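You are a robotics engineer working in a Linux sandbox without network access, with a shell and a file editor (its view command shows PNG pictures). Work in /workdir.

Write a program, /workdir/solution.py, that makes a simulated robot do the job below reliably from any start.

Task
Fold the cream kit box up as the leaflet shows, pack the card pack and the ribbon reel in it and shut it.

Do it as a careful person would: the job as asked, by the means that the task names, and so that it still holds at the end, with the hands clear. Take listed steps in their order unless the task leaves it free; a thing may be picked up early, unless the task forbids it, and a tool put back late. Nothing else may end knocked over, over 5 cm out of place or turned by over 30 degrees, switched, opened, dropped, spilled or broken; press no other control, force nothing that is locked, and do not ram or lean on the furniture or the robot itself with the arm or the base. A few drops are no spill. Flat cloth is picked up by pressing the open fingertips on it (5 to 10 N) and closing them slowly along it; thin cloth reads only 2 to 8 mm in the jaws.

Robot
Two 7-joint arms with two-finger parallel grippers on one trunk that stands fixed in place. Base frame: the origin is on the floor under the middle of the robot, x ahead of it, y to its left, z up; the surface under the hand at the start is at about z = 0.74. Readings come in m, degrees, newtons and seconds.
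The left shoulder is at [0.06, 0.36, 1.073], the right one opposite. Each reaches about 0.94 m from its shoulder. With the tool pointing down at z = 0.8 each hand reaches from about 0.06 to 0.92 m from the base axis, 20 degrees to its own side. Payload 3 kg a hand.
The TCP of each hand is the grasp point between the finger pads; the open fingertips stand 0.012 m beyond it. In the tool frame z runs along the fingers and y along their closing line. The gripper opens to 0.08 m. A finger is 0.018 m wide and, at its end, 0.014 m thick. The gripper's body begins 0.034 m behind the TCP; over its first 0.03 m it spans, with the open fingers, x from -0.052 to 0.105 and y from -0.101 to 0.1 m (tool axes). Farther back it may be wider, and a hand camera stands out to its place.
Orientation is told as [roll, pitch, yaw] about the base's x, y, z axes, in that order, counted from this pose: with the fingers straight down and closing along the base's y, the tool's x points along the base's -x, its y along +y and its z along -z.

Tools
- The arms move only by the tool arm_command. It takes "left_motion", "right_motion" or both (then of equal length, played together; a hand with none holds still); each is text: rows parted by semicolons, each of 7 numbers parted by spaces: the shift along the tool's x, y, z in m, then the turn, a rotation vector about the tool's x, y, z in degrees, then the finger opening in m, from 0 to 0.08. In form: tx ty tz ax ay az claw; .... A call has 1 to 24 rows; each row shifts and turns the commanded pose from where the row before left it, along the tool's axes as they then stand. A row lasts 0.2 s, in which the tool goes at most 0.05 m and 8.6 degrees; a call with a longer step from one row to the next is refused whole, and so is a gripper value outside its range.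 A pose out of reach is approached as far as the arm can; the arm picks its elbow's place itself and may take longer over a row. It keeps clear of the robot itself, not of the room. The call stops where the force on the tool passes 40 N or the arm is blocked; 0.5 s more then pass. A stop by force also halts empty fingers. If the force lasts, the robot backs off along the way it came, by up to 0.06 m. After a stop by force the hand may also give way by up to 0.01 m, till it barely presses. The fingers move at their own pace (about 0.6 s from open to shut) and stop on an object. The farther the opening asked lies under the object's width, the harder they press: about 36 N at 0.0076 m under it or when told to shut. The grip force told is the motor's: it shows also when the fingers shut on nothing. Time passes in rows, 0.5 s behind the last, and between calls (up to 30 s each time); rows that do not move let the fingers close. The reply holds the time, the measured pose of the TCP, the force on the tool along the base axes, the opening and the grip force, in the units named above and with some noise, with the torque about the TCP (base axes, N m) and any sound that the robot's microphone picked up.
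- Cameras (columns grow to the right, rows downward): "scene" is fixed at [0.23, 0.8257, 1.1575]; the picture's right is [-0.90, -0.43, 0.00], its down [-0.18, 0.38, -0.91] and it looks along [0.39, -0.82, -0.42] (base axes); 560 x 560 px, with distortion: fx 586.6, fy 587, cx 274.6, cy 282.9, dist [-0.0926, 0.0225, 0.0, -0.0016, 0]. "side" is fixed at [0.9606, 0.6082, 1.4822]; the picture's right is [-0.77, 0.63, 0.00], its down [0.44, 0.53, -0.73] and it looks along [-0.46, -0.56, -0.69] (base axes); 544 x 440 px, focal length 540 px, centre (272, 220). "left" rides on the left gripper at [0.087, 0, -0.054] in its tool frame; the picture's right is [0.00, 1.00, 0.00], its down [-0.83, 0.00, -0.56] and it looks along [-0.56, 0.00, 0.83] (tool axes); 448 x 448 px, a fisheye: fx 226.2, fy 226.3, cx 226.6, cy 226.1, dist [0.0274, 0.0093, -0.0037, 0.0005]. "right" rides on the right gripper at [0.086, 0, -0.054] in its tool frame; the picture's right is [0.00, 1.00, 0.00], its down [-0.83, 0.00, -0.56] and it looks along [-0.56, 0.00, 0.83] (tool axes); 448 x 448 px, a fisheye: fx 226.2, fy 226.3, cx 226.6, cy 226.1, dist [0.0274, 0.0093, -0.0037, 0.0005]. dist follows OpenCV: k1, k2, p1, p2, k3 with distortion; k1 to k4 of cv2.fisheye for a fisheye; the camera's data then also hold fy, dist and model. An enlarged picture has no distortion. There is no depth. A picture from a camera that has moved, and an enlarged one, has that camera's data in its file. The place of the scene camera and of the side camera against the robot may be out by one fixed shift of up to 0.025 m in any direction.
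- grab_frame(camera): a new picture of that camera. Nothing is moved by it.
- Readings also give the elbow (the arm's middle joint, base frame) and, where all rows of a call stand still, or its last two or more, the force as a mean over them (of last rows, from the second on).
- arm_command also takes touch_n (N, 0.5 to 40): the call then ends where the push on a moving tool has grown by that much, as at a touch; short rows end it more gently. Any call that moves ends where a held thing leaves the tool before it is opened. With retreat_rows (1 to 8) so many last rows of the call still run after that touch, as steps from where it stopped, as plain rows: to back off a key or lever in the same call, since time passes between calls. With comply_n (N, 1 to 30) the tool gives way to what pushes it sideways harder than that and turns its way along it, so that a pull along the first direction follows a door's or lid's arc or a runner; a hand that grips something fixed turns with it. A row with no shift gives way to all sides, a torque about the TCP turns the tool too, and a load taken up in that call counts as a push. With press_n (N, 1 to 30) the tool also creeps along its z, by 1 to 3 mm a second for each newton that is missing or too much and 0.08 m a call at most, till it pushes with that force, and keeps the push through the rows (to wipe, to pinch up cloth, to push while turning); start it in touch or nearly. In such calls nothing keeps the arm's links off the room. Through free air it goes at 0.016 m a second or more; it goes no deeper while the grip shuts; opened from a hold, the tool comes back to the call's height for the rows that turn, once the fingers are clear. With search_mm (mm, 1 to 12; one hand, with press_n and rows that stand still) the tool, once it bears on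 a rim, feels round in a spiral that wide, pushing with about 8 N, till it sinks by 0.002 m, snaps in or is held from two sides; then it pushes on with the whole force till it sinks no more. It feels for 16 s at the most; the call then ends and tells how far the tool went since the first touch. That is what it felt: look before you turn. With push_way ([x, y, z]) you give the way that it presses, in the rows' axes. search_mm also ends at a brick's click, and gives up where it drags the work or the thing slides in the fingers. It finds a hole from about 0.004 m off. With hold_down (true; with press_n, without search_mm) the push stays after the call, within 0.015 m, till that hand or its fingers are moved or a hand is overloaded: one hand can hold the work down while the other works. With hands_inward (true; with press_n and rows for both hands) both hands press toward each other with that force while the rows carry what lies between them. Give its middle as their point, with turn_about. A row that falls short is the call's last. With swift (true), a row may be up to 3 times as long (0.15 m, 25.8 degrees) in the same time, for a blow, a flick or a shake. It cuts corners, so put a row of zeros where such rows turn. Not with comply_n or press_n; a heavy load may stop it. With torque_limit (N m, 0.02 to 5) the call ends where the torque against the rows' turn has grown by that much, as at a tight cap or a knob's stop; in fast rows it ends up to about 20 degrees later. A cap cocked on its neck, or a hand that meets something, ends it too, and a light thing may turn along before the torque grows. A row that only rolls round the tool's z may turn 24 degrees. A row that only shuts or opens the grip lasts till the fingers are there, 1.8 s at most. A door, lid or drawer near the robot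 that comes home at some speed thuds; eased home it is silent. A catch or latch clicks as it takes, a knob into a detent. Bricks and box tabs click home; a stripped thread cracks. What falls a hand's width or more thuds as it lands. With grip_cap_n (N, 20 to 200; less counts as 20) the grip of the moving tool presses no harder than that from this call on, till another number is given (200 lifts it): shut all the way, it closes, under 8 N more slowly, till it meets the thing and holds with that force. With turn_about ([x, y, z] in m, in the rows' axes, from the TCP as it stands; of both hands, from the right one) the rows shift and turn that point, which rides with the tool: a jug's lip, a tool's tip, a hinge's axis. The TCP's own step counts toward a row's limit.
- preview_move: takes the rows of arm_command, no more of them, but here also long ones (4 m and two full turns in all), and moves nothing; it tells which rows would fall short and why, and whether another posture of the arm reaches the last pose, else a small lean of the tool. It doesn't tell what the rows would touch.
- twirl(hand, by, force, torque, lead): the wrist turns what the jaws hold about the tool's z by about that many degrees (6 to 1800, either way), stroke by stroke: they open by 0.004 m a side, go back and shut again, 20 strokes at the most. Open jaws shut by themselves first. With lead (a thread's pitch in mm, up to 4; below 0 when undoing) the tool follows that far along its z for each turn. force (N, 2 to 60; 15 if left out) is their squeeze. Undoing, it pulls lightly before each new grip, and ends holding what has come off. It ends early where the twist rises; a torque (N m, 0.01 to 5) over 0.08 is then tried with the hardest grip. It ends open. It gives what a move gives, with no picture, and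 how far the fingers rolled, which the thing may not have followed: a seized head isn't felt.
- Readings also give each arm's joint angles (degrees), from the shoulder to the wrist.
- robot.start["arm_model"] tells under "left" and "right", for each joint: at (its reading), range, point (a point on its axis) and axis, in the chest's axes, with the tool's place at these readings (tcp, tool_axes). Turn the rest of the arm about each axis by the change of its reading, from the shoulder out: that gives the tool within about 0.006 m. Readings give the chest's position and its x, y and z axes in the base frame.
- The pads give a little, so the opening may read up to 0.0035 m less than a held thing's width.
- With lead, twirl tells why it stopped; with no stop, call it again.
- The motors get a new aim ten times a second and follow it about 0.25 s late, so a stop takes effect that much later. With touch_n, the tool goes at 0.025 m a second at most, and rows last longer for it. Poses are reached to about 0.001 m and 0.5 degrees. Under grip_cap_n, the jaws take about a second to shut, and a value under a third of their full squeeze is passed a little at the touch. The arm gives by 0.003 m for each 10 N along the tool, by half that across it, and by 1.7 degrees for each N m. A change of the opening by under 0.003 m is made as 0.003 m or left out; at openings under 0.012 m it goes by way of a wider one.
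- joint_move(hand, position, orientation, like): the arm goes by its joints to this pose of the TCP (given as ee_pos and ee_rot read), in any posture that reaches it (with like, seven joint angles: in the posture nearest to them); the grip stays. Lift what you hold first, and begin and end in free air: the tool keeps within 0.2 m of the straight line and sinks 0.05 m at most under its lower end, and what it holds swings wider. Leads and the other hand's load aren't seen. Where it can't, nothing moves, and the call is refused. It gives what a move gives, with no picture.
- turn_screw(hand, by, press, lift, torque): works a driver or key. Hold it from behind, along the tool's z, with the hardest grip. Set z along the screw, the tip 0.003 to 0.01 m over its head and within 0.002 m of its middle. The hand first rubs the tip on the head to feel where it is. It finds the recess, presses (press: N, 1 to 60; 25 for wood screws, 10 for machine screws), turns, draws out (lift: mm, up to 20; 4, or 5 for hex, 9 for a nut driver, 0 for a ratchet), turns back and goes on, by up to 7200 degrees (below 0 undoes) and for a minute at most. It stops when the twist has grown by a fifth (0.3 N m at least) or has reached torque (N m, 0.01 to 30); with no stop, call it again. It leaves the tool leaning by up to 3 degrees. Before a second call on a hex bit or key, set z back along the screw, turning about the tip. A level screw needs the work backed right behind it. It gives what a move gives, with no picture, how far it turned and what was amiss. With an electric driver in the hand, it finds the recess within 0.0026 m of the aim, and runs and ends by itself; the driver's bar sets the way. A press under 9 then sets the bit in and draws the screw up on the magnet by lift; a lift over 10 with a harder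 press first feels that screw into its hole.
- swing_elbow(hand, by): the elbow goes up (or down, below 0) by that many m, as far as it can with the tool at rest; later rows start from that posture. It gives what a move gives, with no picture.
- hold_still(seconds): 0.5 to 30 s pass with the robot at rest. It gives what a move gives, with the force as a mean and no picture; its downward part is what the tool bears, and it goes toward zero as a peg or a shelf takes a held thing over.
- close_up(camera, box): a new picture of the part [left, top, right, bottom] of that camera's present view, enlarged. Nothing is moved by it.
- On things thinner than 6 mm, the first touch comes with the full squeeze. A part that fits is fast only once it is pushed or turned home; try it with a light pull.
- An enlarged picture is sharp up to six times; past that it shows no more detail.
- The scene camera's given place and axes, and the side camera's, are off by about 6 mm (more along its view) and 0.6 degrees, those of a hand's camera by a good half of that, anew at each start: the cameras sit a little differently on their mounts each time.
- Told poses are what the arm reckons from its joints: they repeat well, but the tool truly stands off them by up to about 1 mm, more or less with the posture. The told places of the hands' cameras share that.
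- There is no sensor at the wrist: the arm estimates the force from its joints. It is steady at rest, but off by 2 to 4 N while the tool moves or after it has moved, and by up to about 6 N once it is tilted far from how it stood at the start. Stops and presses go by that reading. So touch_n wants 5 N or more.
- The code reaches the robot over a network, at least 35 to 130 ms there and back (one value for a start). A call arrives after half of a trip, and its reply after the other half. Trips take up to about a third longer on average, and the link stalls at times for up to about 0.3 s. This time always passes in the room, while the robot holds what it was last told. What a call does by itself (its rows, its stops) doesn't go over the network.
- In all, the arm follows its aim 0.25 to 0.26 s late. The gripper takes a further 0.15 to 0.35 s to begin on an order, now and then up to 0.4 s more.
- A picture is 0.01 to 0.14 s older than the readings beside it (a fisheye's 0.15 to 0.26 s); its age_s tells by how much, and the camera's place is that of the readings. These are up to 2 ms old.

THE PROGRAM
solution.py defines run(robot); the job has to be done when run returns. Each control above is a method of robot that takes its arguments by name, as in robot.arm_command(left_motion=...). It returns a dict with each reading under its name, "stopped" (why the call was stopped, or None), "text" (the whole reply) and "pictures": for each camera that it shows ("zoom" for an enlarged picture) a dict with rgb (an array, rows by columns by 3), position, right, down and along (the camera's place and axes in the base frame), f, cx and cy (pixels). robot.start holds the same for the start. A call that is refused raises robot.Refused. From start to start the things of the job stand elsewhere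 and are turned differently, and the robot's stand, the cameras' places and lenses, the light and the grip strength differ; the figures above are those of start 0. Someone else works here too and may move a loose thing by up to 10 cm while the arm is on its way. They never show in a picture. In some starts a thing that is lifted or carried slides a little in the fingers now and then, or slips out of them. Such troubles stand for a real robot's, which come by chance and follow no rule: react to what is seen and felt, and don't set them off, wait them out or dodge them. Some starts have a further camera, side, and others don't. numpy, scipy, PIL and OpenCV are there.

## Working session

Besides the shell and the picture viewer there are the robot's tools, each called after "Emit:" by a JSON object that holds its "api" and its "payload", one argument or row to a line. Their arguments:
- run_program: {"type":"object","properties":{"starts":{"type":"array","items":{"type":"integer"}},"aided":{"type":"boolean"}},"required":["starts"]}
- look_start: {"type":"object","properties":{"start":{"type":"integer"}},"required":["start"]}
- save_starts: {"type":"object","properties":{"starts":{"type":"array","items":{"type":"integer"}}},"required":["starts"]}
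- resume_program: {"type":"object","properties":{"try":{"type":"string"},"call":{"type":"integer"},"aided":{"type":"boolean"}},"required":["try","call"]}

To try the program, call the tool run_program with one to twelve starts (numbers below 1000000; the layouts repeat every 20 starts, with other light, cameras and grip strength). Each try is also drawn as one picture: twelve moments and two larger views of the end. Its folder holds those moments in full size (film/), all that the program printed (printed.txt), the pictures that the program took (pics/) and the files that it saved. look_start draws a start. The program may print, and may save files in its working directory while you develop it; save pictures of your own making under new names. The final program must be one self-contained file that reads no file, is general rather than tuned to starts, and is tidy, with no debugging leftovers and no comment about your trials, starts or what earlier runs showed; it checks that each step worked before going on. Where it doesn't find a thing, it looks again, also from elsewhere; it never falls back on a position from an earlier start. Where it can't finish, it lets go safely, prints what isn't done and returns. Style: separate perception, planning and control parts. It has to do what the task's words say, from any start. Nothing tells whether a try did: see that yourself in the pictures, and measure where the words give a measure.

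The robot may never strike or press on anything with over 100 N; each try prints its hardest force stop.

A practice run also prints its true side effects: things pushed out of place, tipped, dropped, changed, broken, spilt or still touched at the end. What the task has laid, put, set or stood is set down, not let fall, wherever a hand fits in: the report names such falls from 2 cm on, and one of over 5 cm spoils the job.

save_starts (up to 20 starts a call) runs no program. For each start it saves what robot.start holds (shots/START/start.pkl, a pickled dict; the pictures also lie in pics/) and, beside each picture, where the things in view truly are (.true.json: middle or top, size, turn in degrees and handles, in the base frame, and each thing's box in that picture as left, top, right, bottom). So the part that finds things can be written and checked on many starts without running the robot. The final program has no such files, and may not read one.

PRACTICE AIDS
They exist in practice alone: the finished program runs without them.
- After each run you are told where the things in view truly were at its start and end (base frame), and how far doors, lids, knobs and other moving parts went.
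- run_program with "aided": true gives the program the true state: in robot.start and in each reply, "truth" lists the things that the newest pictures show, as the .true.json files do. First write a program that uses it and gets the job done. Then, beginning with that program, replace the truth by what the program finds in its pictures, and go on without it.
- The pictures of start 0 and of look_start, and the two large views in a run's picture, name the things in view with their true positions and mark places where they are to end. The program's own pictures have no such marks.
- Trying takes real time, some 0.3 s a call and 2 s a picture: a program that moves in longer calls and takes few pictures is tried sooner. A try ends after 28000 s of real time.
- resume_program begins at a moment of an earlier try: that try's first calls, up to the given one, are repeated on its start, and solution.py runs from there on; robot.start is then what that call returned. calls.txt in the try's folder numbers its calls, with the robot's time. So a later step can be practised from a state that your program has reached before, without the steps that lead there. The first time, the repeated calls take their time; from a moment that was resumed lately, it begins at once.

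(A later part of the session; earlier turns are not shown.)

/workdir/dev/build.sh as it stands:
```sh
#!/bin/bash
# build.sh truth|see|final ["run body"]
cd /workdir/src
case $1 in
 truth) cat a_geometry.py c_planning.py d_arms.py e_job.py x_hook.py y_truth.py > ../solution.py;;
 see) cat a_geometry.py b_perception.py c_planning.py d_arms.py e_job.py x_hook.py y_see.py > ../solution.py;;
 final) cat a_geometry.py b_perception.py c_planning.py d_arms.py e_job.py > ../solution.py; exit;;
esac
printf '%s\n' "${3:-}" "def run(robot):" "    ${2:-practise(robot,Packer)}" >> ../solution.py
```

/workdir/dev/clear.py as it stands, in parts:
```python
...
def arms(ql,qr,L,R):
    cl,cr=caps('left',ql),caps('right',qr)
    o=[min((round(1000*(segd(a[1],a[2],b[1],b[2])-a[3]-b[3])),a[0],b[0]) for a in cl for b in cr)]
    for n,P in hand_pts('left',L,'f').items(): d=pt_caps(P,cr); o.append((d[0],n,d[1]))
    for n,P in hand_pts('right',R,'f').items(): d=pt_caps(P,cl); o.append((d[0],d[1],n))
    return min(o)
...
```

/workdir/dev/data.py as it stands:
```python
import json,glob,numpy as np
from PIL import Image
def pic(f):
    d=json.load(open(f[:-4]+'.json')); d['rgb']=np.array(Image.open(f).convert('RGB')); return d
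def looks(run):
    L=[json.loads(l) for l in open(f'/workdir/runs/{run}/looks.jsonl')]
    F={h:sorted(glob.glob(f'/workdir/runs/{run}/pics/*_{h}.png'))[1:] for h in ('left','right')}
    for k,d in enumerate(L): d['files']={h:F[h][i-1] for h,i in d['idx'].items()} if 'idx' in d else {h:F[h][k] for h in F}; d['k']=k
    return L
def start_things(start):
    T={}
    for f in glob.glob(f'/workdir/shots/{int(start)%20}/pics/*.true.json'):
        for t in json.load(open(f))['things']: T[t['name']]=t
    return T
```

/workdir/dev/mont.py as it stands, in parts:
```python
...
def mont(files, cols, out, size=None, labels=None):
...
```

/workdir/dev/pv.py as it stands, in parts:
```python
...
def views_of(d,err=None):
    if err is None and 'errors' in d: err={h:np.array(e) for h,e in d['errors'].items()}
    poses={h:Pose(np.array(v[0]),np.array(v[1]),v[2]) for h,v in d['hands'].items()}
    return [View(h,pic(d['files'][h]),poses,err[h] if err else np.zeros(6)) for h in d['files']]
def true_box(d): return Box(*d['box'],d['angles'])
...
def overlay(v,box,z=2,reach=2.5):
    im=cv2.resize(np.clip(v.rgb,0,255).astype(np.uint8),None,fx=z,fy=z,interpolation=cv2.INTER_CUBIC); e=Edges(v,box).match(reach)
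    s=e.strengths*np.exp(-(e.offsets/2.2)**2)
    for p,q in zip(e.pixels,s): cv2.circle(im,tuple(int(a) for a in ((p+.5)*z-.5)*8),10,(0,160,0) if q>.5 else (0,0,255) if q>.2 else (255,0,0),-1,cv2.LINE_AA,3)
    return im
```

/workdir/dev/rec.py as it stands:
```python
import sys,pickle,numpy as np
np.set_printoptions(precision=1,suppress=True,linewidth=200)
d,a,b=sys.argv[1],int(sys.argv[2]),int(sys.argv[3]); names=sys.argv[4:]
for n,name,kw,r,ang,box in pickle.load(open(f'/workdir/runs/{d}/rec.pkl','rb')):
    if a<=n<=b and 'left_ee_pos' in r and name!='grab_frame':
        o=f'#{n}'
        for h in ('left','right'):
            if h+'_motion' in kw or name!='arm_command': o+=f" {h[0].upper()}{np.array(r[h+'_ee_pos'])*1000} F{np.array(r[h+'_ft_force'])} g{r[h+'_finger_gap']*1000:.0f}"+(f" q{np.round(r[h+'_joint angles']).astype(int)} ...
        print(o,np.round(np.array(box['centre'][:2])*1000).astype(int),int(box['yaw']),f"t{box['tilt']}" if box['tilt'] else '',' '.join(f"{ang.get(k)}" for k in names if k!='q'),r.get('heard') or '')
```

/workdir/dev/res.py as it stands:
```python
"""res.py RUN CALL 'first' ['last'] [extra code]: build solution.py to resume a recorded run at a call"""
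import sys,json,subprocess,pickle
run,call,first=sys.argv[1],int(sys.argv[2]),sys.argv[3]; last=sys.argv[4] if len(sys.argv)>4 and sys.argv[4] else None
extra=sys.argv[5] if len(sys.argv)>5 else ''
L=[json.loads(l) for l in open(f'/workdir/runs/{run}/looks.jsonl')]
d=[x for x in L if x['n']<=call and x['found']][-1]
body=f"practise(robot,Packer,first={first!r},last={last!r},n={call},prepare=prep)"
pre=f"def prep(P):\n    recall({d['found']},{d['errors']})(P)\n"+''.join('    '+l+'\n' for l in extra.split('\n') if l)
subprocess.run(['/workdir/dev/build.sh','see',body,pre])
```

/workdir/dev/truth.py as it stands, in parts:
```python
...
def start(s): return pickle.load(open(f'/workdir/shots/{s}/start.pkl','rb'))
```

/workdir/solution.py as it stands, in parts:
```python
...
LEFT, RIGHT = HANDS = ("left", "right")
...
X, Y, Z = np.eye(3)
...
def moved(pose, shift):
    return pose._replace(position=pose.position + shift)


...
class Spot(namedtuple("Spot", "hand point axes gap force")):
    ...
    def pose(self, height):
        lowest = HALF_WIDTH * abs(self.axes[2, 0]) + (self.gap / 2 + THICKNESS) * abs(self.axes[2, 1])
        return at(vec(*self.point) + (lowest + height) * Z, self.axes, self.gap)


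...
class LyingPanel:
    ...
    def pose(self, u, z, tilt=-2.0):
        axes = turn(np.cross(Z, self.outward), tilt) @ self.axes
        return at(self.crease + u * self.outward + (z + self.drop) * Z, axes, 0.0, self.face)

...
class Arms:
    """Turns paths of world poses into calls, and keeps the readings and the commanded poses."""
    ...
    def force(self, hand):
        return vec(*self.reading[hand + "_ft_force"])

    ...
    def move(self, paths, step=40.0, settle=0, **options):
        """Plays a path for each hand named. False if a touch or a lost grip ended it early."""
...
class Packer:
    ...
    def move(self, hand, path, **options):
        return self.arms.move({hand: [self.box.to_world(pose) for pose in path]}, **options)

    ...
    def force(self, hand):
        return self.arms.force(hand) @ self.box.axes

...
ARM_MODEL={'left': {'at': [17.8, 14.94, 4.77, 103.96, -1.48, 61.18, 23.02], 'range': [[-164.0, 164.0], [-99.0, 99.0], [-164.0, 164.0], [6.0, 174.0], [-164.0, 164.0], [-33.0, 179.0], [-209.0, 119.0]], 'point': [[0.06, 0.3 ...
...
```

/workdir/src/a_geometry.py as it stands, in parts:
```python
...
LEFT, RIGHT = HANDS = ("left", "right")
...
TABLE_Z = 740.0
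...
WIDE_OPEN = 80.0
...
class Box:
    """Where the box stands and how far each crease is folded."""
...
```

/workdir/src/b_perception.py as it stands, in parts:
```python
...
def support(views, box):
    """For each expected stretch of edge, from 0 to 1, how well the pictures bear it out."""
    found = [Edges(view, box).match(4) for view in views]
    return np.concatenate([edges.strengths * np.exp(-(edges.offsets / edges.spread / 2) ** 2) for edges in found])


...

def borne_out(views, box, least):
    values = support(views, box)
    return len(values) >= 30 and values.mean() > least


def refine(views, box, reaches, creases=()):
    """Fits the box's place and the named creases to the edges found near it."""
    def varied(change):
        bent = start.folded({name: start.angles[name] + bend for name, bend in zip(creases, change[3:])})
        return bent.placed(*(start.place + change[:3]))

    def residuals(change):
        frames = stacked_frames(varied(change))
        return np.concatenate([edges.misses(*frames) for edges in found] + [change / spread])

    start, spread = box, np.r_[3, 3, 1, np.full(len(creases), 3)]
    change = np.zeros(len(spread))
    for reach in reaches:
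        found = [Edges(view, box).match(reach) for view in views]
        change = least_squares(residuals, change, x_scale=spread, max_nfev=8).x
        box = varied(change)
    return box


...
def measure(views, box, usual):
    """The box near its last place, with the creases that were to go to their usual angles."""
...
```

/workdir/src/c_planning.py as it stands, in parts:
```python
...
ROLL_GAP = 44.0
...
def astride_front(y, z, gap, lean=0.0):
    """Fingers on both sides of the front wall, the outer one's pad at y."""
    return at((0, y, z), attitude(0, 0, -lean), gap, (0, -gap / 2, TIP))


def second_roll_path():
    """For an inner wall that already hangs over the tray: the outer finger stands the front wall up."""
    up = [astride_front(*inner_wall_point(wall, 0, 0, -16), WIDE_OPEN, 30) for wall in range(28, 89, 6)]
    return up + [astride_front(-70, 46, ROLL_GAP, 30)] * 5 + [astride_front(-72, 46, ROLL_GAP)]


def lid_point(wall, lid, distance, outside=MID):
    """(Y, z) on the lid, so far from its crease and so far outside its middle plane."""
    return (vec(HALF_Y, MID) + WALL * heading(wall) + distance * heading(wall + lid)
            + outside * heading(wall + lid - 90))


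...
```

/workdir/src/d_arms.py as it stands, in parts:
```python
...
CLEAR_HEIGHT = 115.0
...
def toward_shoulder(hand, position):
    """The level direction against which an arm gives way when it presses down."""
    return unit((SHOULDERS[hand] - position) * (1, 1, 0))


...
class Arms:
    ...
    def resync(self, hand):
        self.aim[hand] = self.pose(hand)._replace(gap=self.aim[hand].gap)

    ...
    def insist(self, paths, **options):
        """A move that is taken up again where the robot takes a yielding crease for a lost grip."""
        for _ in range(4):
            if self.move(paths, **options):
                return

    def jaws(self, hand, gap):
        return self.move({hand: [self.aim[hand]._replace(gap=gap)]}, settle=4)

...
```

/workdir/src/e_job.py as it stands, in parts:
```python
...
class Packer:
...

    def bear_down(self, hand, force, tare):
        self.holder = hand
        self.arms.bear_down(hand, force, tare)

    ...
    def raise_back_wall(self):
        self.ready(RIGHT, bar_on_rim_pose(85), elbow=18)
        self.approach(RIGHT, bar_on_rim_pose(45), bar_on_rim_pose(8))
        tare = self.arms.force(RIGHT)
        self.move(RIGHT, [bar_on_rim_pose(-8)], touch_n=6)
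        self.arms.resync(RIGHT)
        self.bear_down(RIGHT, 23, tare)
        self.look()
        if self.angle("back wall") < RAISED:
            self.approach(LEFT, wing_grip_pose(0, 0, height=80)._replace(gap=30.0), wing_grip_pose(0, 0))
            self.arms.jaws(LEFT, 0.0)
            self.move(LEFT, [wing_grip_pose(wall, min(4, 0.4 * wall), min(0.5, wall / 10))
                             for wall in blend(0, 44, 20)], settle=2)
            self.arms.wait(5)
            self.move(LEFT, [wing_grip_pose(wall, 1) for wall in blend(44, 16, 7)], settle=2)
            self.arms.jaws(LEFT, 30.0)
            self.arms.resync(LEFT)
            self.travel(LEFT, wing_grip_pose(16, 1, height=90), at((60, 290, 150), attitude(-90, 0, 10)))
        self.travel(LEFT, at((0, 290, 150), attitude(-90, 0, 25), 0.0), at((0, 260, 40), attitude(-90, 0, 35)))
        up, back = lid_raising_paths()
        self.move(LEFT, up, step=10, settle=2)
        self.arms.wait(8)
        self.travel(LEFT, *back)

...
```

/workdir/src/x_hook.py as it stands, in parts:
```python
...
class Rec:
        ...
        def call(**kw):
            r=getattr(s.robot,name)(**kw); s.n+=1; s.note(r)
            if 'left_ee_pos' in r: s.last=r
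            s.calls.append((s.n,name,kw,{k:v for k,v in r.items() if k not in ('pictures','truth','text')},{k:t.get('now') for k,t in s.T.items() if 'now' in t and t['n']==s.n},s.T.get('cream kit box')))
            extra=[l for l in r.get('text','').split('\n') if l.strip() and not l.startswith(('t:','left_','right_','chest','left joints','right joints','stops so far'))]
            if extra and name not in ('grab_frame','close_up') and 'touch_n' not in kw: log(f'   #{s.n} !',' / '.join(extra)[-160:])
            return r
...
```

Emit:
{"api": "resume_program", "payload": {
  "try": "084_start1",
  "call": 227,
  "aided": true
}}

```text
start 1: the program ran to its end; ended at 607 s after 62 calls; force stops 1, the hardest at 40 N; side effects: none; picture: runs/091_start1/film.png
truly, at the start (base frame, m): cream kit box middle [0.539, 0.065, 0.741], turned -14.0 degrees; card pack middle [0.54, -0.22, 0.756], turned -98.0 degrees; cream kit box inside top [0.539, 0.067, 0.743], turned -14.0 degrees; ribbon reel middle [0.668, -0.245, 0.756], turned -101.0 degrees; cream kit box back wall middle [0.561, 0.156, 0.741], turned to -0.0 degrees (shut 90.0, open 0.0); cream kit box left back ear middle [0.451, 0.182, 0.741], turned to 0.0 degrees (shut 90.0, open 0.0); cream kit box lid middle [0.582, 0.241, 0.741], turned to -0.0 degrees (shut 90.0, open 0.0); cream kit box left side middle [0.429, 0.092, 0.741], turned to -0.0 degrees (shut 90.0, open 0.0); cream kit box left lid wing middle [0.484, 0.269, 0.741], turned to 0.0 degrees (shut 90.0, open 0.0); cream kit box right back ear middle [0.671, 0.128, 0.741], turned to 0.0 degrees (shut 90.0, open 0.0); cream kit box right side middle [0.649, 0.038, 0.741], turned to -0.0 degrees (shut 90.0,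 open 0.0); cream kit box right lid wing middle [0.682, 0.22, 0.741], turned to 0.0 degrees (shut 90.0, open 0.0); goods board middle [0.609, -0.233, 0.744], turned -101.0 degrees; cream kit box front wall middle [0.516, -0.025, 0.741], turned to -0.0 degrees (shut 90.0, open 0.0); cream kit box lid flap middle [0.602, 0.322, 0.741], turned to 0.0 degrees (shut 90.0, open 0.0); leaflet middle [0.818, 0.127, 0.873], turned -95.0 degrees
truly, at the end (base frame, m): cream kit box middle [0.484, 0.091, 0.742], turned -1.0 degrees; card pack middle [0.54, -0.22, 0.756], turned -98.0 degrees; cream kit box inside top [0.484, 0.093, 0.743], turned -1.0 degrees; ribbon reel middle [0.668, -0.245, 0.756], turned -101.0 degrees; cream kit box wall top middle [0.483, 0.027, 0.795], turned to 79.2 degrees (shut 90.0, open 0.0); cream kit box front wall middle [0.482, 0.024, 0.768], turned to 89.6 degrees (shut 90.0, open 0.0); cream kit box inner wall middle [0.483, 0.031, 0.77], turned to 99.8 degrees (shut 90.0, open 0.0); cream kit box left front ear middle [0.425, 0.029, 0.769], turned to 89.6 degrees (shut 90.0, open 0.0); cream kit box right front ear middle [0.54, 0.026, 0.769], turned to 89.6 degrees (shut 90.0, open 0.0); cream kit box left side middle [0.397, 0.093, 0.768], turned to 88.8 degrees (shut 90.0, open 0.0); cream kit box right side middle [0.571, 0.089, 0.768], turned to 88.8 degrees (shut 90.0, open 0.0); cream kit box lid flap middle [0.489, 0.356, 0.742], turned to 0.2 degrees (shut 90.0, open 0.0); cream kit box lid middle [0.488, 0.272, 0.741], turned to 0.0 degrees (shut 90.0, open 0.0); cream kit box left back ear middle [0.427, 0.157, 0.769], turned to 86.3 degrees (shut 90.0, open 0.0); cream kit box right back ear middle [0.543, 0.156, 0.769],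 turned to 83.9 degrees (shut 90.0, open 0.0); cream kit box right lid wing middle [0.589, 0.273, 0.742], turned to 0.3 degrees (shut 90.0, open 0.0)
truly, parts that move: cream kit box back wall turns from 90 (shut) to 0 (open) degrees: -0 at the start, -3 to 0.3 on the way, -0 at the end; cream kit box left back ear turns from 90 (shut) to 0 (open) degrees: 0 at the start, -20.5 to 146.1 on the way, 86.3 at the end; cream kit box lid turns from 90 (shut) to 0 (open) degrees: -0 at the start, -0.2 to 2.2 on the way, 0 at the end; cream kit box left side turns from 90 (shut) to 0 (open) degrees: -0 at the start, -0 to 145.2 on the way, 88.8 at the end; cream kit box left lid wing turns from 90 (shut) to 0 (open) degrees: 0 at the start, 0 to 0.4 on the way, 0.4 at the end; cream kit box right back ear turns from 90 (shut) to 0 (open) degrees: 0 at the start, -18.8 to 142.6 on the way, 83.9 at the end; cream kit box right side turns from 90 (shut) to 0 (open) degrees: -0 at the start, -0 to 144.6 on the way, 88.8 at the end; cream kit box right lid wing turns from 90 (shut) to 0 (open) degrees: 0 at the start, 0 to 0.3 on the way, 0.3 at the end
```

```bash
cd /workdir; d=$(ls -d runs/* | tail -1); echo $d; cut -c1-160 $d/log.txt | head -11; python dev/rec.py ${d#runs/} 240 275 "front wall" "wall top" "inner wall" | cut -c1-110
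```

```text
runs/091_start1
== #229 t=501 roll the front wall in and lock its tabs
   #245 ! stopped in row 3 (right hand): the held thing left the tool; the commanded pose is now the measured one
   #249 ! stopped in row 5 (right hand): the held thing left the tool; the commanded pose is now the measured one
   #251 ! stopped in row 3 (right hand): the held thing left the tool; the commanded pose is now the measured one
   #274 ! heard: click, click
   #280 ! stopped in row 2 (left hand): the force on the tool passed its limit at 40 N (the readings are from after the stop); the commanded pose is now the mea
  #289 PARK (482.2,92.6,-1.3) FW=89 WT=97 IW=94 ns=89 nfe=89 nbe=86 fs=89 ffe=87 fbe=84 s0.87 err[-1.3  1.8 -0. ] WT:97/79 IW:94/100 
== #289 end (483.6,90.8,-1.3) FW=90 WT=79 IW=100 ns=89 nfe=90 nbe=86 fs=89 ffe=90 fbe=84
#240 R[479.7 -88.2 791.3] F[ 0.7 -1.   2.7] g44 [484  91] -1  46.9 4.7 28.0 
#241 R[482.1  33.7 813.5] F[ 0.4 -1.5  3.7] g44 [484  91] -1  90.5 16.9 76.0 
#242 R[482.   37.  785.1] F[1.  1.7 3.7] g44 [484  91] -1  88.8 13.7 119.9 
#243 R[481.6  38.1 783.3] F[1.7 2.9 2.2] g35 [484  91] -1  89.6 13.1 125.5 
#244 R[481.4  38.4 781.2] F[0.7 1.2 3.1] g29 [484  91] -1  90.3 13.6 129.1 
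#245 R[481.8  36.2 779. ] F[1.7 0.9 1.3] g24 [484  91] -1  90.4 24.1 127.2 
#246 R[482.3  36.1 778.7] F[-2.1  0.4  4.2] g24 [484  91] -1  90.4 25.8 126.5 
#247 R[482.5  33.3 776.7] F[0.9 2.4 4.2] g19 [484  91] -1  90.4 35.8 125.2 
#248 R[482.4  31.1 773.7] F[-0.5 -1.5  7.1] g14 [484  91] -1  90.5 47.5 122.6 
#249 R[482.5  30.5 772. ] F[2.1 0.6 0.3] g13 [484  91] -1  90.4 52.4 120.5 
#250 R[482.5  30.5 771.9] F[ 0.8 -0.8  4.2] g13 [484  91] -1  90.4 52.3 120.5 
#251 R[482.1  28.7 770.7] F[ 2.6  1.3 -1. ] g9 [484  91] -1  90.5 57.2 121.9 
#252 R[482.1  28.6 770.6] F[0.5 2.8 0.5] g9 [484  91] -1  90.5 58.8 120.7 
#253 L[485.4 244.1 757.6] F[ 0.9 -2.1 25.5] g80 R[482.1  28.6 770.6] F[0.5 2.7 0.4] g9 [484  91] -1  90.5 59.3
#254 R[482.1  28.6 770.6] F[1.2 3.2 4.3] g9 [484  91] -1  90.5 59.4 120.1 
#255 R[482.1  28.6 770.5] F[-0.9  1.  11.2] g9 [484  91] -1  90.5 59.6 119.8 
#256 R[482.1  28.6 770.5] F[-1.   3.2 14.6] g9 [484  91] -1  90.5 60.0 119.5 
#257 R[482.2  28.5 770.4] F[-0.4  3.5 18.2] g9 [484  91] -1  90.5 60.3 119.2 
#258 R[482.2  28.5 770.3] F[ 0.3  3.7 21.8] g9 [484  91] -1  90.4 60.6 118.9 
#259 R[482.2  28.4 769.2] F[ 0.3  2.4 22.4] g9 [484  91] -1  90.4 60.8 118.7 
#260 R[482.2  28.3 767.8] F[ 1.   4.2 22.9] g9 [484  91] -1 t1 90.4 61.0 118.5 
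#261 R[482.2  28.4 766.5] F[ 2.   3.5 23.2] g9 [484  91] -1 t1 90.4 61.2 118.3 
#262 R[482.2  28.3 765.1] F[ 2.8  4.3 22.3] g9 [484  91] -1 t1 90.4 61.6 118.0 
#263 R[482.2  28.3 764.9] F[ 3.9  5.1 25.8] g9 [484  91] -1 t1 90.3 62.8 116.9 
#264 R[482.2  28.2 764.7] F[ 0.   1.7 29.6] g9 [484  91] -1 t1 90.2 65.0 114.8 
#265 R[482.1  28.2 764.6] F[ 1.5  3.1 26.8] g9 [484  91] -1 t1 90.1 66.6 113.3 
#266 R[482.   28.  769.6] F[ 0.2  2.9 -1.1] g12 [484  91] -1 t1 90.3 60.5 117.8 
#267 R[481.9  26.8 767. ] F[ 0.6  4.5 -1. ] g13 [484  91] -1  90.5 60.5 119.0 
#268 R[482.3  26.6 765.4] F[0.1 3.9 0.4] g13 [484  91] -1  90.5 60.5 119.0 
#269 R[482.4  26.5 765.3] F[-1.   5.   4.8] g13 [484  91] -1  90.5 60.5 119.0 
#270 R[482.6  26.6 765.1] F[-2.6  3.6  9. ] g13 [484  91] -1  90.4 61.1 118.5 
#271 R[482.5  26.7 764.9] F[-0.4  5.5 11.8] g13 [484  91] -1  90.3 64.0 115.7 
#272 R[482.5  26.7 764.7] F[ 0.4  6.1 15.8] g13 [484  91] -1  90.1 66.5 113.3 
#273 R[482.5  26.5 764.4] F[ 0.4  8.2 19.1] g13 [484  91] -1 t1 90.0 69.0 111.0 
#274 R[482.6  26.6 763.2] F[-1.   7.7 22.2] g12 [484  91] -1 t1 89.6 80.6 99.7 click, click
#275 R[482.2  28.1 770.1] F[ 0.8  2.3 -1.1] g13 [484  91] -1 t2 89.6 80.0 99.7 
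```

```bash
cd /workdir; grep -n "" runs/091_start1/calls.txt | sed -n '274,284p' | cut -c1-330; python dev/rec.py 091_start1 276 283 | cut -c1-150
```

```text
274:274 583.4 s arm_command
275:275 585.0 s arm_command
276:276 587.5 s arm_command
277:277 588.7 s arm_command
278:278 589.7 s arm_command
279:279 591.4 s arm_command
280:280 592.3 s arm_command
281:281 593.3 s arm_command
282:282 594.6 s arm_command
283:283 595.6 s arm_command
284:284 597.4 s arm_command
#276 R[482.5  27.9 770.2] F[1.2 0.5 0.7] g80 [484  91] -1   
#277 R[483.1  52.  770.4] F[0.3 0.  1.2] g80 [484  91] -1   
#278 R[482.4  52.3 780.4] F[ 0.3 -0.1  0.6] g80 [484  91] -1   
#279 R[482.8  52.2 854.8] F[0.7 0.8 0.4] g80 [484  91] -1   
#280 L[484.8 245.2 757.9] F[-0.6 -1.5  0.9] g80 [484  91] -1   
#281 R[482.9  51.8 864.4] F[ 0.7  1.5 -0.7] g80 [484  91] -1   
#282 R[482.9  51.8 864.2] F[ 0.8  1.5 -0.6] g80 [484  91] -1   
#283 L[485.3 245.1 767.5] F[-0.8 -0.9 -3.1] g80 [484  91] -1   
```

```bash
cd /workdir; cat > /tmp/exp.py <<'E'

E
cat > /tmp/body.py <<'E'
def run(robot):
    robot.start['arm_model']=ARM_MODEL
    A=Arms(robot); print(A.force(LEFT),A.pose(LEFT).position)
    s=A.aim[LEFT]
    try: A.move({LEFT:[moved(s,10*Z)]},step=5)
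    except Blocked as e: print('B',e)
    print(A.force(LEFT),A.pose(LEFT).position)
E
dev/build.sh see; cat /tmp/body.py >> solution.py
```

```text
(no output)
```

Emit:
{"api": "resume_program", "payload": {
  "try": "091_start1",
  "call": 279
}}

```text
start 1: the program ran to its end; ended at 592 s after 1 calls; force stops 1, the hardest at 40 N; side effects: kitbox lid is still touched; picture: runs/092_start1/film.png
truly, at the start (base frame, m): cream kit box middle [0.539, 0.065, 0.741], turned -14.0 degrees; card pack middle [0.54, -0.22, 0.756], turned -98.0 degrees; cream kit box inside top [0.539, 0.067, 0.743], turned -14.0 degrees; ribbon reel middle [0.668, -0.245, 0.756], turned -101.0 degrees; cream kit box back wall middle [0.561, 0.156, 0.741], turned to -0.0 degrees (shut 90.0, open 0.0); cream kit box left back ear middle [0.451, 0.182, 0.741], turned to 0.0 degrees (shut 90.0, open 0.0); cream kit box lid middle [0.582, 0.241, 0.741], turned to -0.0 degrees (shut 90.0, open 0.0); cream kit box left side middle [0.429, 0.092, 0.741], turned to -0.0 degrees (shut 90.0, open 0.0); cream kit box left lid wing middle [0.484, 0.269, 0.741], turned to 0.0 degrees (shut 90.0, open 0.0); cream kit box right back ear middle [0.671, 0.128, 0.741], turned to 0.0 degrees (shut 90.0, open 0.0); cream kit box right side middle [0.649, 0.038, 0.741], turned to -0.0 degrees (shut 90.0, open 0.0); cream kit box right lid wing middle [0.682, 0.22, 0.741], turned to 0.0 degrees (shut 90.0, open 0.0); goods board middle [0.609, -0.233, 0.744], turned -101.0 degrees; cream kit box front wall middle [0.516, -0.025, 0.741], turned to -0.0 degrees (shut 90.0, open 0.0); cream kit box lid flap middle [0.602, 0.322, 0.741], turned to 0.0 degrees (shut 90.0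, open 0.0); leaflet middle [0.818, 0.127, 0.873], turned -95.0 degrees
truly, at the end (base frame, m): cream kit box middle [0.484, 0.091, 0.742], turned -1.0 degrees; card pack middle [0.54, -0.22, 0.756], turned -98.0 degrees; cream kit box inside top [0.484, 0.093, 0.743], turned -1.0 degrees; ribbon reel middle [0.668, -0.245, 0.756], turned -101.0 degrees; cream kit box lid middle [0.488, 0.272, 0.741], turned to 0.0 degrees (shut 90.0, open 0.0); cream kit box back wall middle [0.486, 0.184, 0.742], turned to -0.0 degrees (shut 90.0, open 0.0); cream kit box wall top middle [0.483, 0.027, 0.795], turned to 79.3 degrees (shut 90.0, open 0.0); cream kit box inner wall middle [0.483, 0.031, 0.77], turned to 99.8 degrees (shut 90.0, open 0.0); cream kit box front wall middle [0.482, 0.024, 0.768], turned to 89.6 degrees (shut 90.0, open 0.0); cream kit box left lid wing middle [0.386, 0.277, 0.742], turned to 0.4 degrees (shut 90.0, open 0.0); cream kit box left back ear middle [0.427, 0.157, 0.769], turned to 86.3 degrees (shut 90.0, open 0.0); cream kit box right front ear middle [0.54, 0.026, 0.769], turned to 89.6 degrees (shut 90.0, open 0.0); cream kit box left front ear middle [0.425, 0.029, 0.769], turned to 89.6 degrees (shut 90.0, open 0.0); cream kit box right back ear middle [0.543, 0.156, 0.769], turned to 84.0 degrees (shut 90.0, open 0.0); cream kit box right lid wing middle [0.589, 0.273, 0.742], turned to 0.3 degrees (shut 90.0, open 0.0); cream kit box lid flap middle [0.489, 0.356, 0.742], turned to 0.2 degrees (shut 90.0, open 0.0)
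truly, parts that move: cream kit box back wall turns from 90 (shut) to 0 (open) degrees: -0 at the start, -3 to 0.1 on the way, -0 at the end; cream kit box left back ear turns from 90 (shut) to 0 (open) degrees: 0 at the start, 0 to 86.4 on the way, 86.3 at the end; cream kit box lid turns from 90 (shut) to 0 (open) degrees: -0 at the start, -0.2 to 2.2 on the way, 0 at the end; cream kit box left side turns from 90 (shut) to 0 (open) degrees: -0 at the start, -0 to 88.8 on the way, 88.8 at the end; cream kit box left lid wing turns from 90 (shut) to 0 (open) degrees: 0 at the start, 0 to 0.4 on the way, 0.4 at the end; cream kit box right back ear turns from 90 (shut) to 0 (open) degrees: 0 at the start, 0 to 84 on the way, 84 at the end; cream kit box right side turns from 90 (shut) to 0 (open) degrees: -0 at the start, -0 to 88.8 on the way, 88.8 at the end; cream kit box right lid wing turns from 90 (shut) to 0 (open) degrees: 0 at the start, 0 to 0.3 on the way, 0.3 at the end
[ 0.6 -2.3 25.7] [485.3 243.9 757.5]
B stopped in row 2 (left hand): the force on the tool passed its limit at 40 N (the readings are from after the stop); the commanded pose is now the measured one
[-0.6 -1.5  0.9] [484.7 245.3 757.9]
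```

```bash
cd /workdir; d=$(ls -d runs/* | tail -1); echo $d; cat $d/printed.txt | cut -c1-200
```

```text
runs/092_start1
[ 0.6 -2.3 25.7] [485.3 243.9 757.5]
B stopped in row 2 (left hand): the force on the tool passed its limit at 40 N (the readings are from after the stop); the commanded pose is now the measured one
[-0.6 -1.5  0.9] [484.7 245.3 757.9]
```

```bash
cd /workdir; cat > /tmp/body.py <<'E'
def run(robot):
    robot.start['arm_model']=ARM_MODEL
    A=Arms(robot); print(A.force(LEFT),A.pose(LEFT).position,A.reading['left_joint angles'])
    s=A.aim[LEFT]
    try:
        A.move({LEFT:[s]*3},press_n=4,push_way=[float(v) for v in -Z@s.axes]); print(A.force(LEFT),A.pose(LEFT).position,A.reading['left_joint angles'],A.reading['t'])
        A.move({LEFT:[moved(A.aim[LEFT],10*Z)]},step=5)
    except Blocked as e: print('B',e)
    print(A.force(LEFT),A.pose(LEFT).position,A.reading['left_joint angles'])
E
dev/build.sh see; cat /tmp/body.py >> solution.py
```

```text
(no output)
```

Emit:
{"api": "resume_program", "payload": {
  "try": "091_start1",
  "call": 279
}}

```text
start 1: the program ran to its end; ended at 594 s after 2 calls; force stops 0; side effects: none; picture: runs/093_start1/film.png
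truly, at the start (base frame, m): cream kit box middle [0.539, 0.065, 0.741], turned -14.0 degrees; card pack middle [0.54, -0.22, 0.756], turned -98.0 degrees; cream kit box inside top [0.539, 0.067, 0.743], turned -14.0 degrees; ribbon reel middle [0.668, -0.245, 0.756], turned -101.0 degrees; cream kit box back wall middle [0.561, 0.156, 0.741], turned to -0.0 degrees (shut 90.0, open 0.0); cream kit box left back ear middle [0.451, 0.182, 0.741], turned to 0.0 degrees (shut 90.0, open 0.0); cream kit box lid middle [0.582, 0.241, 0.741], turned to -0.0 degrees (shut 90.0, open 0.0); cream kit box left side middle [0.429, 0.092, 0.741], turned to -0.0 degrees (shut 90.0, open 0.0); cream kit box left lid wing middle [0.484, 0.269, 0.741], turned to 0.0 degrees (shut 90.0, open 0.0); cream kit box right back ear middle [0.671, 0.128, 0.741], turned to 0.0 degrees (shut 90.0, open 0.0); cream kit box right side middle [0.649, 0.038, 0.741], turned to -0.0 degrees (shut 90.0, open 0.0); cream kit box right lid wing middle [0.682, 0.22, 0.741], turned to 0.0 degrees (shut 90.0, open 0.0); goods board middle [0.609, -0.233, 0.744], turned -101.0 degrees; cream kit box front wall middle [0.516, -0.025, 0.741], turned to -0.0 degrees (shut 90.0, open 0.0); cream kit box lid flap middle [0.602, 0.322, 0.741], turned to 0.0 degrees (shut 90.0, open 0.0); leaflet middle [0.818, 0.127, 0.873], turned -95.0 degrees
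truly, at the end (base frame, m): cream kit box middle [0.483, 0.091, 0.742], turned -1.0 degrees; card pack middle [0.54, -0.22, 0.756], turned -98.0 degrees; cream kit box inside top [0.483, 0.093, 0.743], turned -1.0 degrees; ribbon reel middle [0.668, -0.245, 0.756], turned -101.0 degrees; cream kit box lid middle [0.487, 0.272, 0.741], turned to 0.0 degrees (shut 90.0, open 0.0); cream kit box wall top middle [0.482, 0.027, 0.795], turned to 79.3 degrees (shut 90.0, open 0.0); cream kit box back wall middle [0.485, 0.184, 0.742], turned to -0.0 degrees (shut 90.0, open 0.0); cream kit box inner wall middle [0.482, 0.031, 0.77], turned to 99.8 degrees (shut 90.0, open 0.0); cream kit box front wall middle [0.482, 0.024, 0.768], turned to 89.6 degrees (shut 90.0, open 0.0); cream kit box left back ear middle [0.427, 0.157, 0.769], turned to 86.3 degrees (shut 90.0, open 0.0); cream kit box left lid wing middle [0.385, 0.277, 0.742], turned to 0.3 degrees (shut 90.0, open 0.0); cream kit box right front ear middle [0.54, 0.026, 0.769], turned to 89.6 degrees (shut 90.0, open 0.0); cream kit box left front ear middle [0.424, 0.029, 0.769], turned to 89.6 degrees (shut 90.0, open 0.0); cream kit box right back ear middle [0.543, 0.156, 0.769], turned to 84.0 degrees (shut 90.0, open 0.0); cream kit box right lid wing middle [0.589, 0.273, 0.742], turned to 0.3 degrees (shut 90.0, open 0.0); cream kit box lid flap middle [0.489, 0.355, 0.742], turned to 0.2 degrees (shut 90.0, open 0.0)
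truly, parts that move: cream kit box back wall turns from 90 (shut) to 0 (open) degrees: -0 at the start, -0.1 to -0 on the way, -0 at the end; cream kit box left back ear turns from 90 (shut) to 0 (open) degrees: 0 at the start, 0 to 86.3 on the way, 86.3 at the end; cream kit box lid turns from 90 (shut) to 0 (open) degrees: -0 at the start, -0 to 0.1 on the way, 0 at the end; cream kit box left side turns from 90 (shut) to 0 (open) degrees: -0 at the start, -0 to -0 on the way, -0 at the end; cream kit box left lid wing turns from 90 (shut) to 0 (open) degrees: 0 at the start, 0 to 0.3 on the way, 0.3 at the end; cream kit box right back ear turns from 90 (shut) to 0 (open) degrees: 0 at the start, 0 to 84 on the way, 84 at the end; cream kit box right side turns from 90 (shut) to 0 (open) degrees: -0 at the start, -0 to -0 on the way, -0 at the end; cream kit box right lid wing turns from 90 (shut) to 0 (open) degrees: 0 at the start, 0 to 0.3 on the way, 0.3 at the end
[ 0.6 -2.3 25.7] [485.3 243.9 757.5] [4.2, 25.4, 7.0, 139.8, 71.4, 28.2, 31.2]
[-0.2 -0.2  6.5] [483.9 244.6 757.8] [4.2, 25.2, 7.0, 140.1, 71.5, 28.2, 31.2] 592.6
[-0.3 -0.1 -1.8] [482.6 244.7 766.3] [4.4, 23.5, 6.9, 141.1, 70.6, 28.5, 32.3]
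```

```bash
cd /workdir; d=$(ls -d runs/* | tail -1); echo $d; cat $d/printed.txt | cut -c1-200; python dev/rec.py 091_start1 253 253 q;python dev/rec.py 091_start1 237 237 q; python dev/rec.py 091_start1 280 283 q
```

```text
runs/093_start1
[ 0.6 -2.3 25.7] [485.3 243.9 757.5] [4.2, 25.4, 7.0, 139.8, 71.4, 28.2, 31.2]
[-0.2 -0.2  6.5] [483.9 244.6 757.8] [4.2, 25.2, 7.0, 140.1, 71.5, 28.2, 31.2] 592.6
[-0.3 -0.1 -1.8] [482.6 244.7 766.3] [4.4, 23.5, 6.9, 141.1, 70.6, 28.5, 32.3]
#253 L[485.4 244.1 757.6] F[ 0.9 -2.1 25.5] g80 q[  4  25   7 140  71  28  31] R[482.1  28.6 770.6] F[0.5 2.7 0.4] g9 q[ 55  35 -11 120  14  26  34] [484  91] -1   
#237 L[485.5 243.9 757.6] F[ 0.9 -2.4 25.5] g80 q[  4  25   7 140  71  28  31] [484  91] -1   
#280 L[484.8 245.2 757.9] F[-0.6 -1.5  0.9] g80 q[  4  25   7 140  71  28  31] [484  91] -1   
#281 R[482.9  51.8 864.4] F[ 0.7  1.5 -0.7] g80 q[ 58  25 -14 118   9  38  39] [484  91] -1   
#282 R[482.9  51.8 864.2] F[ 0.8  1.5 -0.6] g80 q[ 58  25 -14 118   9  38  39] [484  91] -1   
#283 L[485.3 245.1 767.5] F[-0.8 -0.9 -3.1] g80 q[  4  24   7 141  70  29  33] [484  91] -1   
```

```bash
cd /workdir; python - <<'E'
s=open('src/d_arms.py').read()
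old=s[s.index("    def bear_down(self"):]
new='''    def press(self, hand, rows, force, **options):
        self.move({hand: rows}, press_n=float(force), push_way=(-Z @ rows[0].axes).tolist(), **options)

    def bear_down(self, hand, force, tare):
        """From 2 mm above a surface, presses on it and keeps the push after the call."""
        start = self.aim[hand]
        inward = toward_shoulder(hand, start.position) * force / 8
        loaded = moved(start, 0.7 * inward - (2 + force / 4) * Z)
        self.move({hand: [loaded]}, step=3, settle=2)
        self.press(hand, [moved(loaded, 0.3 * inward * min(1, row / 3)) for row in range(6)],
                   np.clip(force + tare[2], 5, 30), hold_down=True)

    def ease_off(self, hand):
        """Takes the push off a hand that bears down."""
        self.resync(hand)
        start = self.aim[hand]
        if self.force(hand)[2] > 12:
            self.press(hand, [moved(start, -way * toward_shoulder(hand, start.position)) for way in (1, 2, 2)], 4)

    def withdraw(self, hand):
        """Lets go and draws the hand out, along its fingers and then upward."""
        self.ease_off(hand)
        if self.reading[hand + "_gripper_force"] > 3 and self.pose(hand).gap > 1.5:
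            self.jaws(hand, min(self.pose(hand).gap + 25, WIDE_OPEN))
        start = self.aim[hand]
        missing = TABLE_Z + CLEAR_HEIGHT - start.position[2]
        if missing > 1:
            clear = moved(start, 10 * Z - min(missing, 35) * start.axes[:, 2])
            top = moved(clear, max(TABLE_Z + CLEAR_HEIGHT - clear.position[2], 0) * Z)
            self.insist({hand: [moved(start, 5 * Z), moved(start, 10 * Z), clear, top]}, step=20, settle=1)
            self.resync(hand)
'''
open('src/d_arms.py','w').write(s.replace(old,new))
s=open('src/e_job.py').read()
s=s.replace("        self.arms.resync(RIGHT)\n        start = self.arms.aim[RIGHT]\n","        self.arms.ease_off(RIGHT)\n        start = self.arms.aim[RIGHT]\n")
open('src/e_job.py','w').write(s)
E
cat > /tmp/a.py <<'E'
exec(open('dev/pv.py').read())
ims=[]
for run,n in (('084_start1',506),('084_start5',347)):
    L=looks(run); d=[x for x in L if x['n']==n][0]; V=views_of(d); t=true_box(d)
    for v in V: v.trust=.4 if v.hand==d['holder'] else 1
    b=measure(V,Box(*d['prior']),{}); print(b.place-t.place,[(len(support([v],b)),support([v],b).mean().round(2)) for v in V],[(len(support([v],b)),support([v],refine([v],b,(8,4))).mean().round(2),refine([v],b,(8,4)).place-t.place) for v in V])
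    ims+=[overlay(v,b,1) for v in V]
mont(ims,2,'/tmp/m.png')
E
python /tmp/a.py
```

```text
[-1.7   1.99  0.27] [(135, np.float64(0.34)), (47, np.float64(0.96))] [(135, np.float64(0.67), array([-0.34,  2.09, -0.14])), (47, np.float64(0.96), array([-2.03,  1.91,  0.2 ]))]
[-2.59  1.16  0.18] [(123, np.float64(0.33)), (44, np.float64(0.95))] [(123, np.float64(0.69), array([-1.34,  1.66, -0.2 ])), (44, np.float64(0.95), array([-2.96,  0.92,  0.1 ]))]
```

View /tmp/m.png

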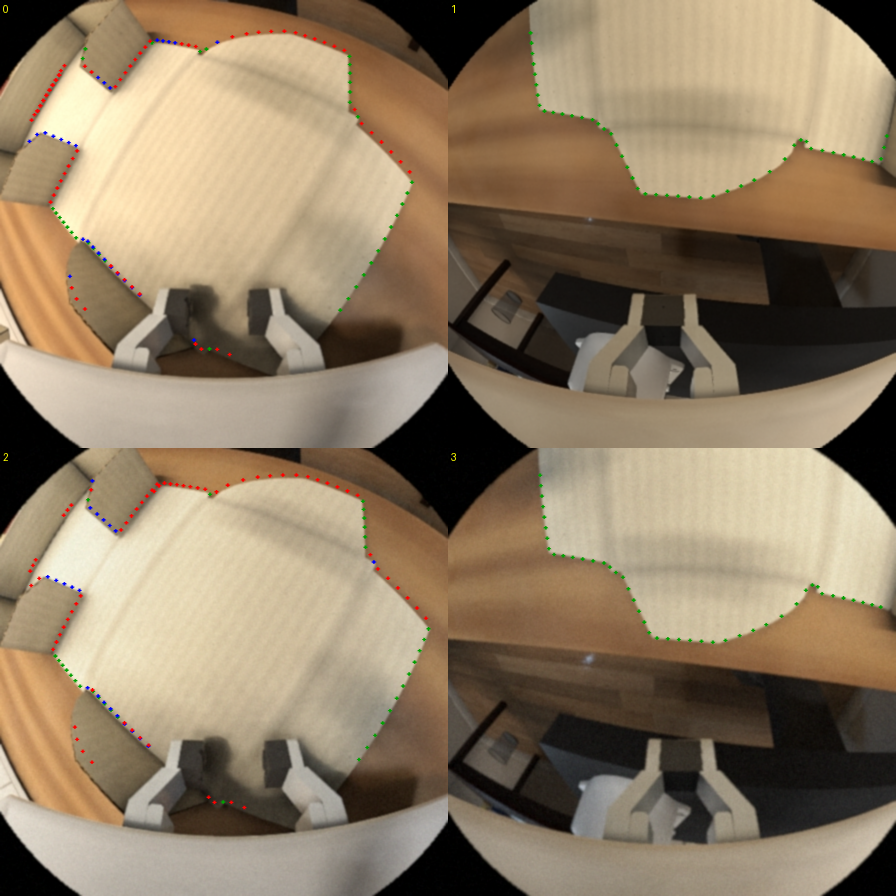

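```bash
cd /workdir; python - <<'E'
s=open('src/b_perception.py').read()
old=s[s.index("def borne_out"):s.index("def refine")]
new='''def borne_out(views, box, least):
    values = [support([view], box) for view in views]
    weights = np.concatenate([np.full(len(own), view.trust ** 2) for own, view in zip(values, views)])
    return len(weights) >= 30 and np.average(np.concatenate(values), weights=weights) > least


'''
open('src/b_perception.py','w').write(s.replace(old,new))
s=open('src/c_planning.py').read()
old=s[s.index("    return up + [astride_front(-70, 46"):s.index("def lid_point")]
new='''    return up + [astride_front(-70, 46, gap, 40) for gap in [WIDE_OPEN] + [ROLL_GAP] * 6] + [astride_front(-74, 46, 40)]


'''
open('src/c_planning.py','w').write(s.replace(old,new))
E
grep -n "def second_roll_path" -A6 src/c_planning.py; python dev/res.py 084_start1 254 roll roll
```

```text
262:def second_roll_path():
263-    """For an inner wall that already hangs over the tray: the outer finger stands the front wall up."""
264-    up = [astride_front(*inner_wall_point(wall, 0, 0, -16), WIDE_OPEN, 30) for wall in range(28, 89, 6)]
265-    return up + [astride_front(-70, 46, gap, 40) for gap in [WIDE_OPEN] + [ROLL_GAP] * 6] + [astride_front(-74, 46, 40)]
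266-
267-
268-def lid_point(wall, lid, distance, outside=MID):
```

Emit:
{"api": "resume_program", "payload": {
  "try": "084_start1",
  "call": 254,
  "aided": true
}}

```text
start 1: the program ran to its end; ended at 653 s after 57 calls; force stops 1, the hardest at 40 N; side effects: none; picture: runs/094_start1/film.png
truly, at the start (base frame, m): cream kit box middle [0.539, 0.065, 0.741], turned -14.0 degrees; card pack middle [0.54, -0.22, 0.756], turned -98.0 degrees; cream kit box inside top [0.539, 0.067, 0.743], turned -14.0 degrees; ribbon reel middle [0.668, -0.245, 0.756], turned -101.0 degrees; cream kit box back wall middle [0.561, 0.156, 0.741], turned to -0.0 degrees (shut 90.0, open 0.0); cream kit box left back ear middle [0.451, 0.182, 0.741], turned to 0.0 degrees (shut 90.0, open 0.0); cream kit box lid middle [0.582, 0.241, 0.741], turned to -0.0 degrees (shut 90.0, open 0.0); cream kit box left side middle [0.429, 0.092, 0.741], turned to -0.0 degrees (shut 90.0, open 0.0); cream kit box left lid wing middle [0.484, 0.269, 0.741], turned to 0.0 degrees (shut 90.0, open 0.0); cream kit box right back ear middle [0.671, 0.128, 0.741], turned to 0.0 degrees (shut 90.0, open 0.0); cream kit box right side middle [0.649, 0.038, 0.741], turned to -0.0 degrees (shut 90.0, open 0.0); cream kit box right lid wing middle [0.682, 0.22, 0.741], turned to 0.0 degrees (shut 90.0, open 0.0); goods board middle [0.609, -0.233, 0.744], turned -101.0 degrees; cream kit box front wall middle [0.516, -0.025, 0.741], turned to -0.0 degrees (shut 90.0, open 0.0); cream kit box lid flap middle [0.602, 0.322, 0.741], turned to 0.0 degrees (shut 90.0, open 0.0); leaflet middle [0.818, 0.127, 0.873], turned -95.0 degrees
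truly, at the end (base frame, m): cream kit box middle [0.484, 0.091, 0.742], turned -1.0 degrees; card pack middle [0.54, -0.22, 0.756], turned -98.0 degrees; cream kit box inside top [0.484, 0.093, 0.743], turned -1.0 degrees; ribbon reel middle [0.668, -0.245, 0.756], turned -101.0 degrees; cream kit box wall top middle [0.482, 0.028, 0.795], turned to 79.1 degrees (shut 90.0, open 0.0); cream kit box front wall middle [0.482, 0.024, 0.768], turned to 89.6 degrees (shut 90.0, open 0.0); cream kit box inner wall middle [0.482, 0.031, 0.77], turned to 100.0 degrees (shut 90.0, open 0.0); cream kit box right front ear middle [0.54, 0.026, 0.769], turned to 89.6 degrees (shut 90.0, open 0.0); cream kit box left front ear middle [0.425, 0.029, 0.769], turned to 89.6 degrees (shut 90.0, open 0.0); cream kit box right side middle [0.571, 0.089, 0.768], turned to 88.7 degrees (shut 90.0, open 0.0); cream kit box left side middle [0.397, 0.093, 0.768], turned to 88.7 degrees (shut 90.0, open 0.0); cream kit box lid flap middle [0.49, 0.356, 0.742], turned to 0.3 degrees (shut 90.0, open 0.0); cream kit box lid middle [0.488, 0.272, 0.741], turned to 0.0 degrees (shut 90.0, open 0.0); cream kit box left back ear middle [0.427, 0.158, 0.769], turned to 86.0 degrees (shut 90.0, open 0.0); cream kit box right back ear middle [0.543, 0.156, 0.769], turned to 83.8 degrees (shut 90.0, open 0.0); cream kit box left lid wing middle [0.386, 0.278, 0.742], turned to 0.4 degrees (shut 90.0, open 0.0)
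truly, parts that move: cream kit box back wall turns from 90 (shut) to 0 (open) degrees: -0 at the start, -3.3 to 1.7 on the way, -0 at the end; cream kit box left back ear turns from 90 (shut) to 0 (open) degrees: 0 at the start, 0 to 86.4 on the way, 86 at the end; cream kit box lid turns from 90 (shut) to 0 (open) degrees: -0 at the start, -0.2 to 2.3 on the way, 0 at the end; cream kit box left side turns from 90 (shut) to 0 (open) degrees: -0 at the start, -0 to 88.7 on the way, 88.7 at the end; cream kit box left lid wing turns from 90 (shut) to 0 (open) degrees: 0 at the start, 0 to 0.4 on the way, 0.4 at the end; cream kit box right back ear turns from 90 (shut) to 0 (open) degrees: 0 at the start, 0 to 84 on the way, 83.8 at the end; cream kit box right side turns from 90 (shut) to 0 (open) degrees: -0 at the start, -0 to 88.7 on the way, 88.7 at the end; cream kit box right lid wing turns from 90 (shut) to 0 (open) degrees: 0 at the start, 0 to 0.4 on the way, 0.4 at the end
```

```bash
cd /workdir; d=$(ls -d runs/* | tail -1); echo $d; cut -c1-160 $d/log.txt | head -11; python dev/rec.py ${d#runs/} 265 280 "front wall" "wall top" "inner wall" | cut -c1-110
```

```text
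runs/094_start1
== #256 t=552 roll the front wall in and lock its tabs
   #298 ! heard: click, click
  #311 PARK (482.3,92.6,-1.5) FW=89 WT=94 IW=93 ns=89 nfe=89 nbe=86 fs=89 ffe=90 fbe=84 s0.91 err[-1.3  1.5 -0.2] WT:94/79 IW:93/100 
== #311 end (483.6,91.0,-1.2) FW=90 WT=79 IW=100 ns=89 nfe=90 nbe=86 fs=89 ffe=90 fbe=84
#266 R[481.8  15.3 791.3] F[ 0.2 -1.2  1.8] g80 [484  91] -1  51.3 11.3 72.7 
#267 R[481.6  38.7 798.9] F[0.  0.5 2.4] g40 [484  91] -1  83.9 16.2 103.3 
#268 R[482.   39.1 798.6] F[-0.4  0.6  1.9] g40 [484  91] -1  84.2 16.2 103.3 
#269 R[482.2  37.1 784.4] F[0.3 1.3 1.6] g44 [484  91] -1  87.4 18.7 116.0 
#270 R[482.   38.6 784.1] F[0.9 1.9 1.2] g34 [484  91] -1  87.9 18.6 119.8 
#271 R[482.7  37.4 781. ] F[ 2.3 -3.3  2.5] g27 [484  91] -1  90.1 19.7 127.2 
#272 R[482.9  34.8 779.4] F[ 0.  -3.7  8.3] g21 [484  91] -1  90.5 27.3 128.4 
#273 R[483.   32.4 776. ] F[-0.9 -0.9  8.7] g16 [484  91] -1  90.5 41.5 124.8 
#274 R[483.1  30.9 774.3] F[-0.2 -1.1  8.4] g13 [484  91] -1  90.5 47.9 123.3 
#275 R[482.8  28.9 772.4] F[3.1 1.9 5.4] g9 [484  91] -1  90.5 57.8 121.2 
#276 L[485.3 244.1 757.8] F[ 1.3 -1.7 25.7] g80 R[482.7  28.9 772.2] F[2.8 1.8 5.5] g9 [484  91] -1  90.5 59.7
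#277 R[482.7  28.9 772.2] F[ 1.3  0.4 11.2] g9 [484  91] -1  90.5 60.0 119.5 
#278 R[482.7  28.8 772. ] F[ 0.8  2.3 14.4] g9 [484  91] -1  90.5 60.4 119.1 
#279 R[482.9  28.7 771. ] F[ 2.3  3.5 14.5] g9 [484  91] -1  90.5 60.5 119.0 
#280 R[482.6  28.7 768. ] F[ 2.9  5.2 14.5] g9 [484  91] -1 t1 90.5 60.5 119.0 
```

```bash
cd /workdir; dev/build.sh see
```

```text
(no output)
```

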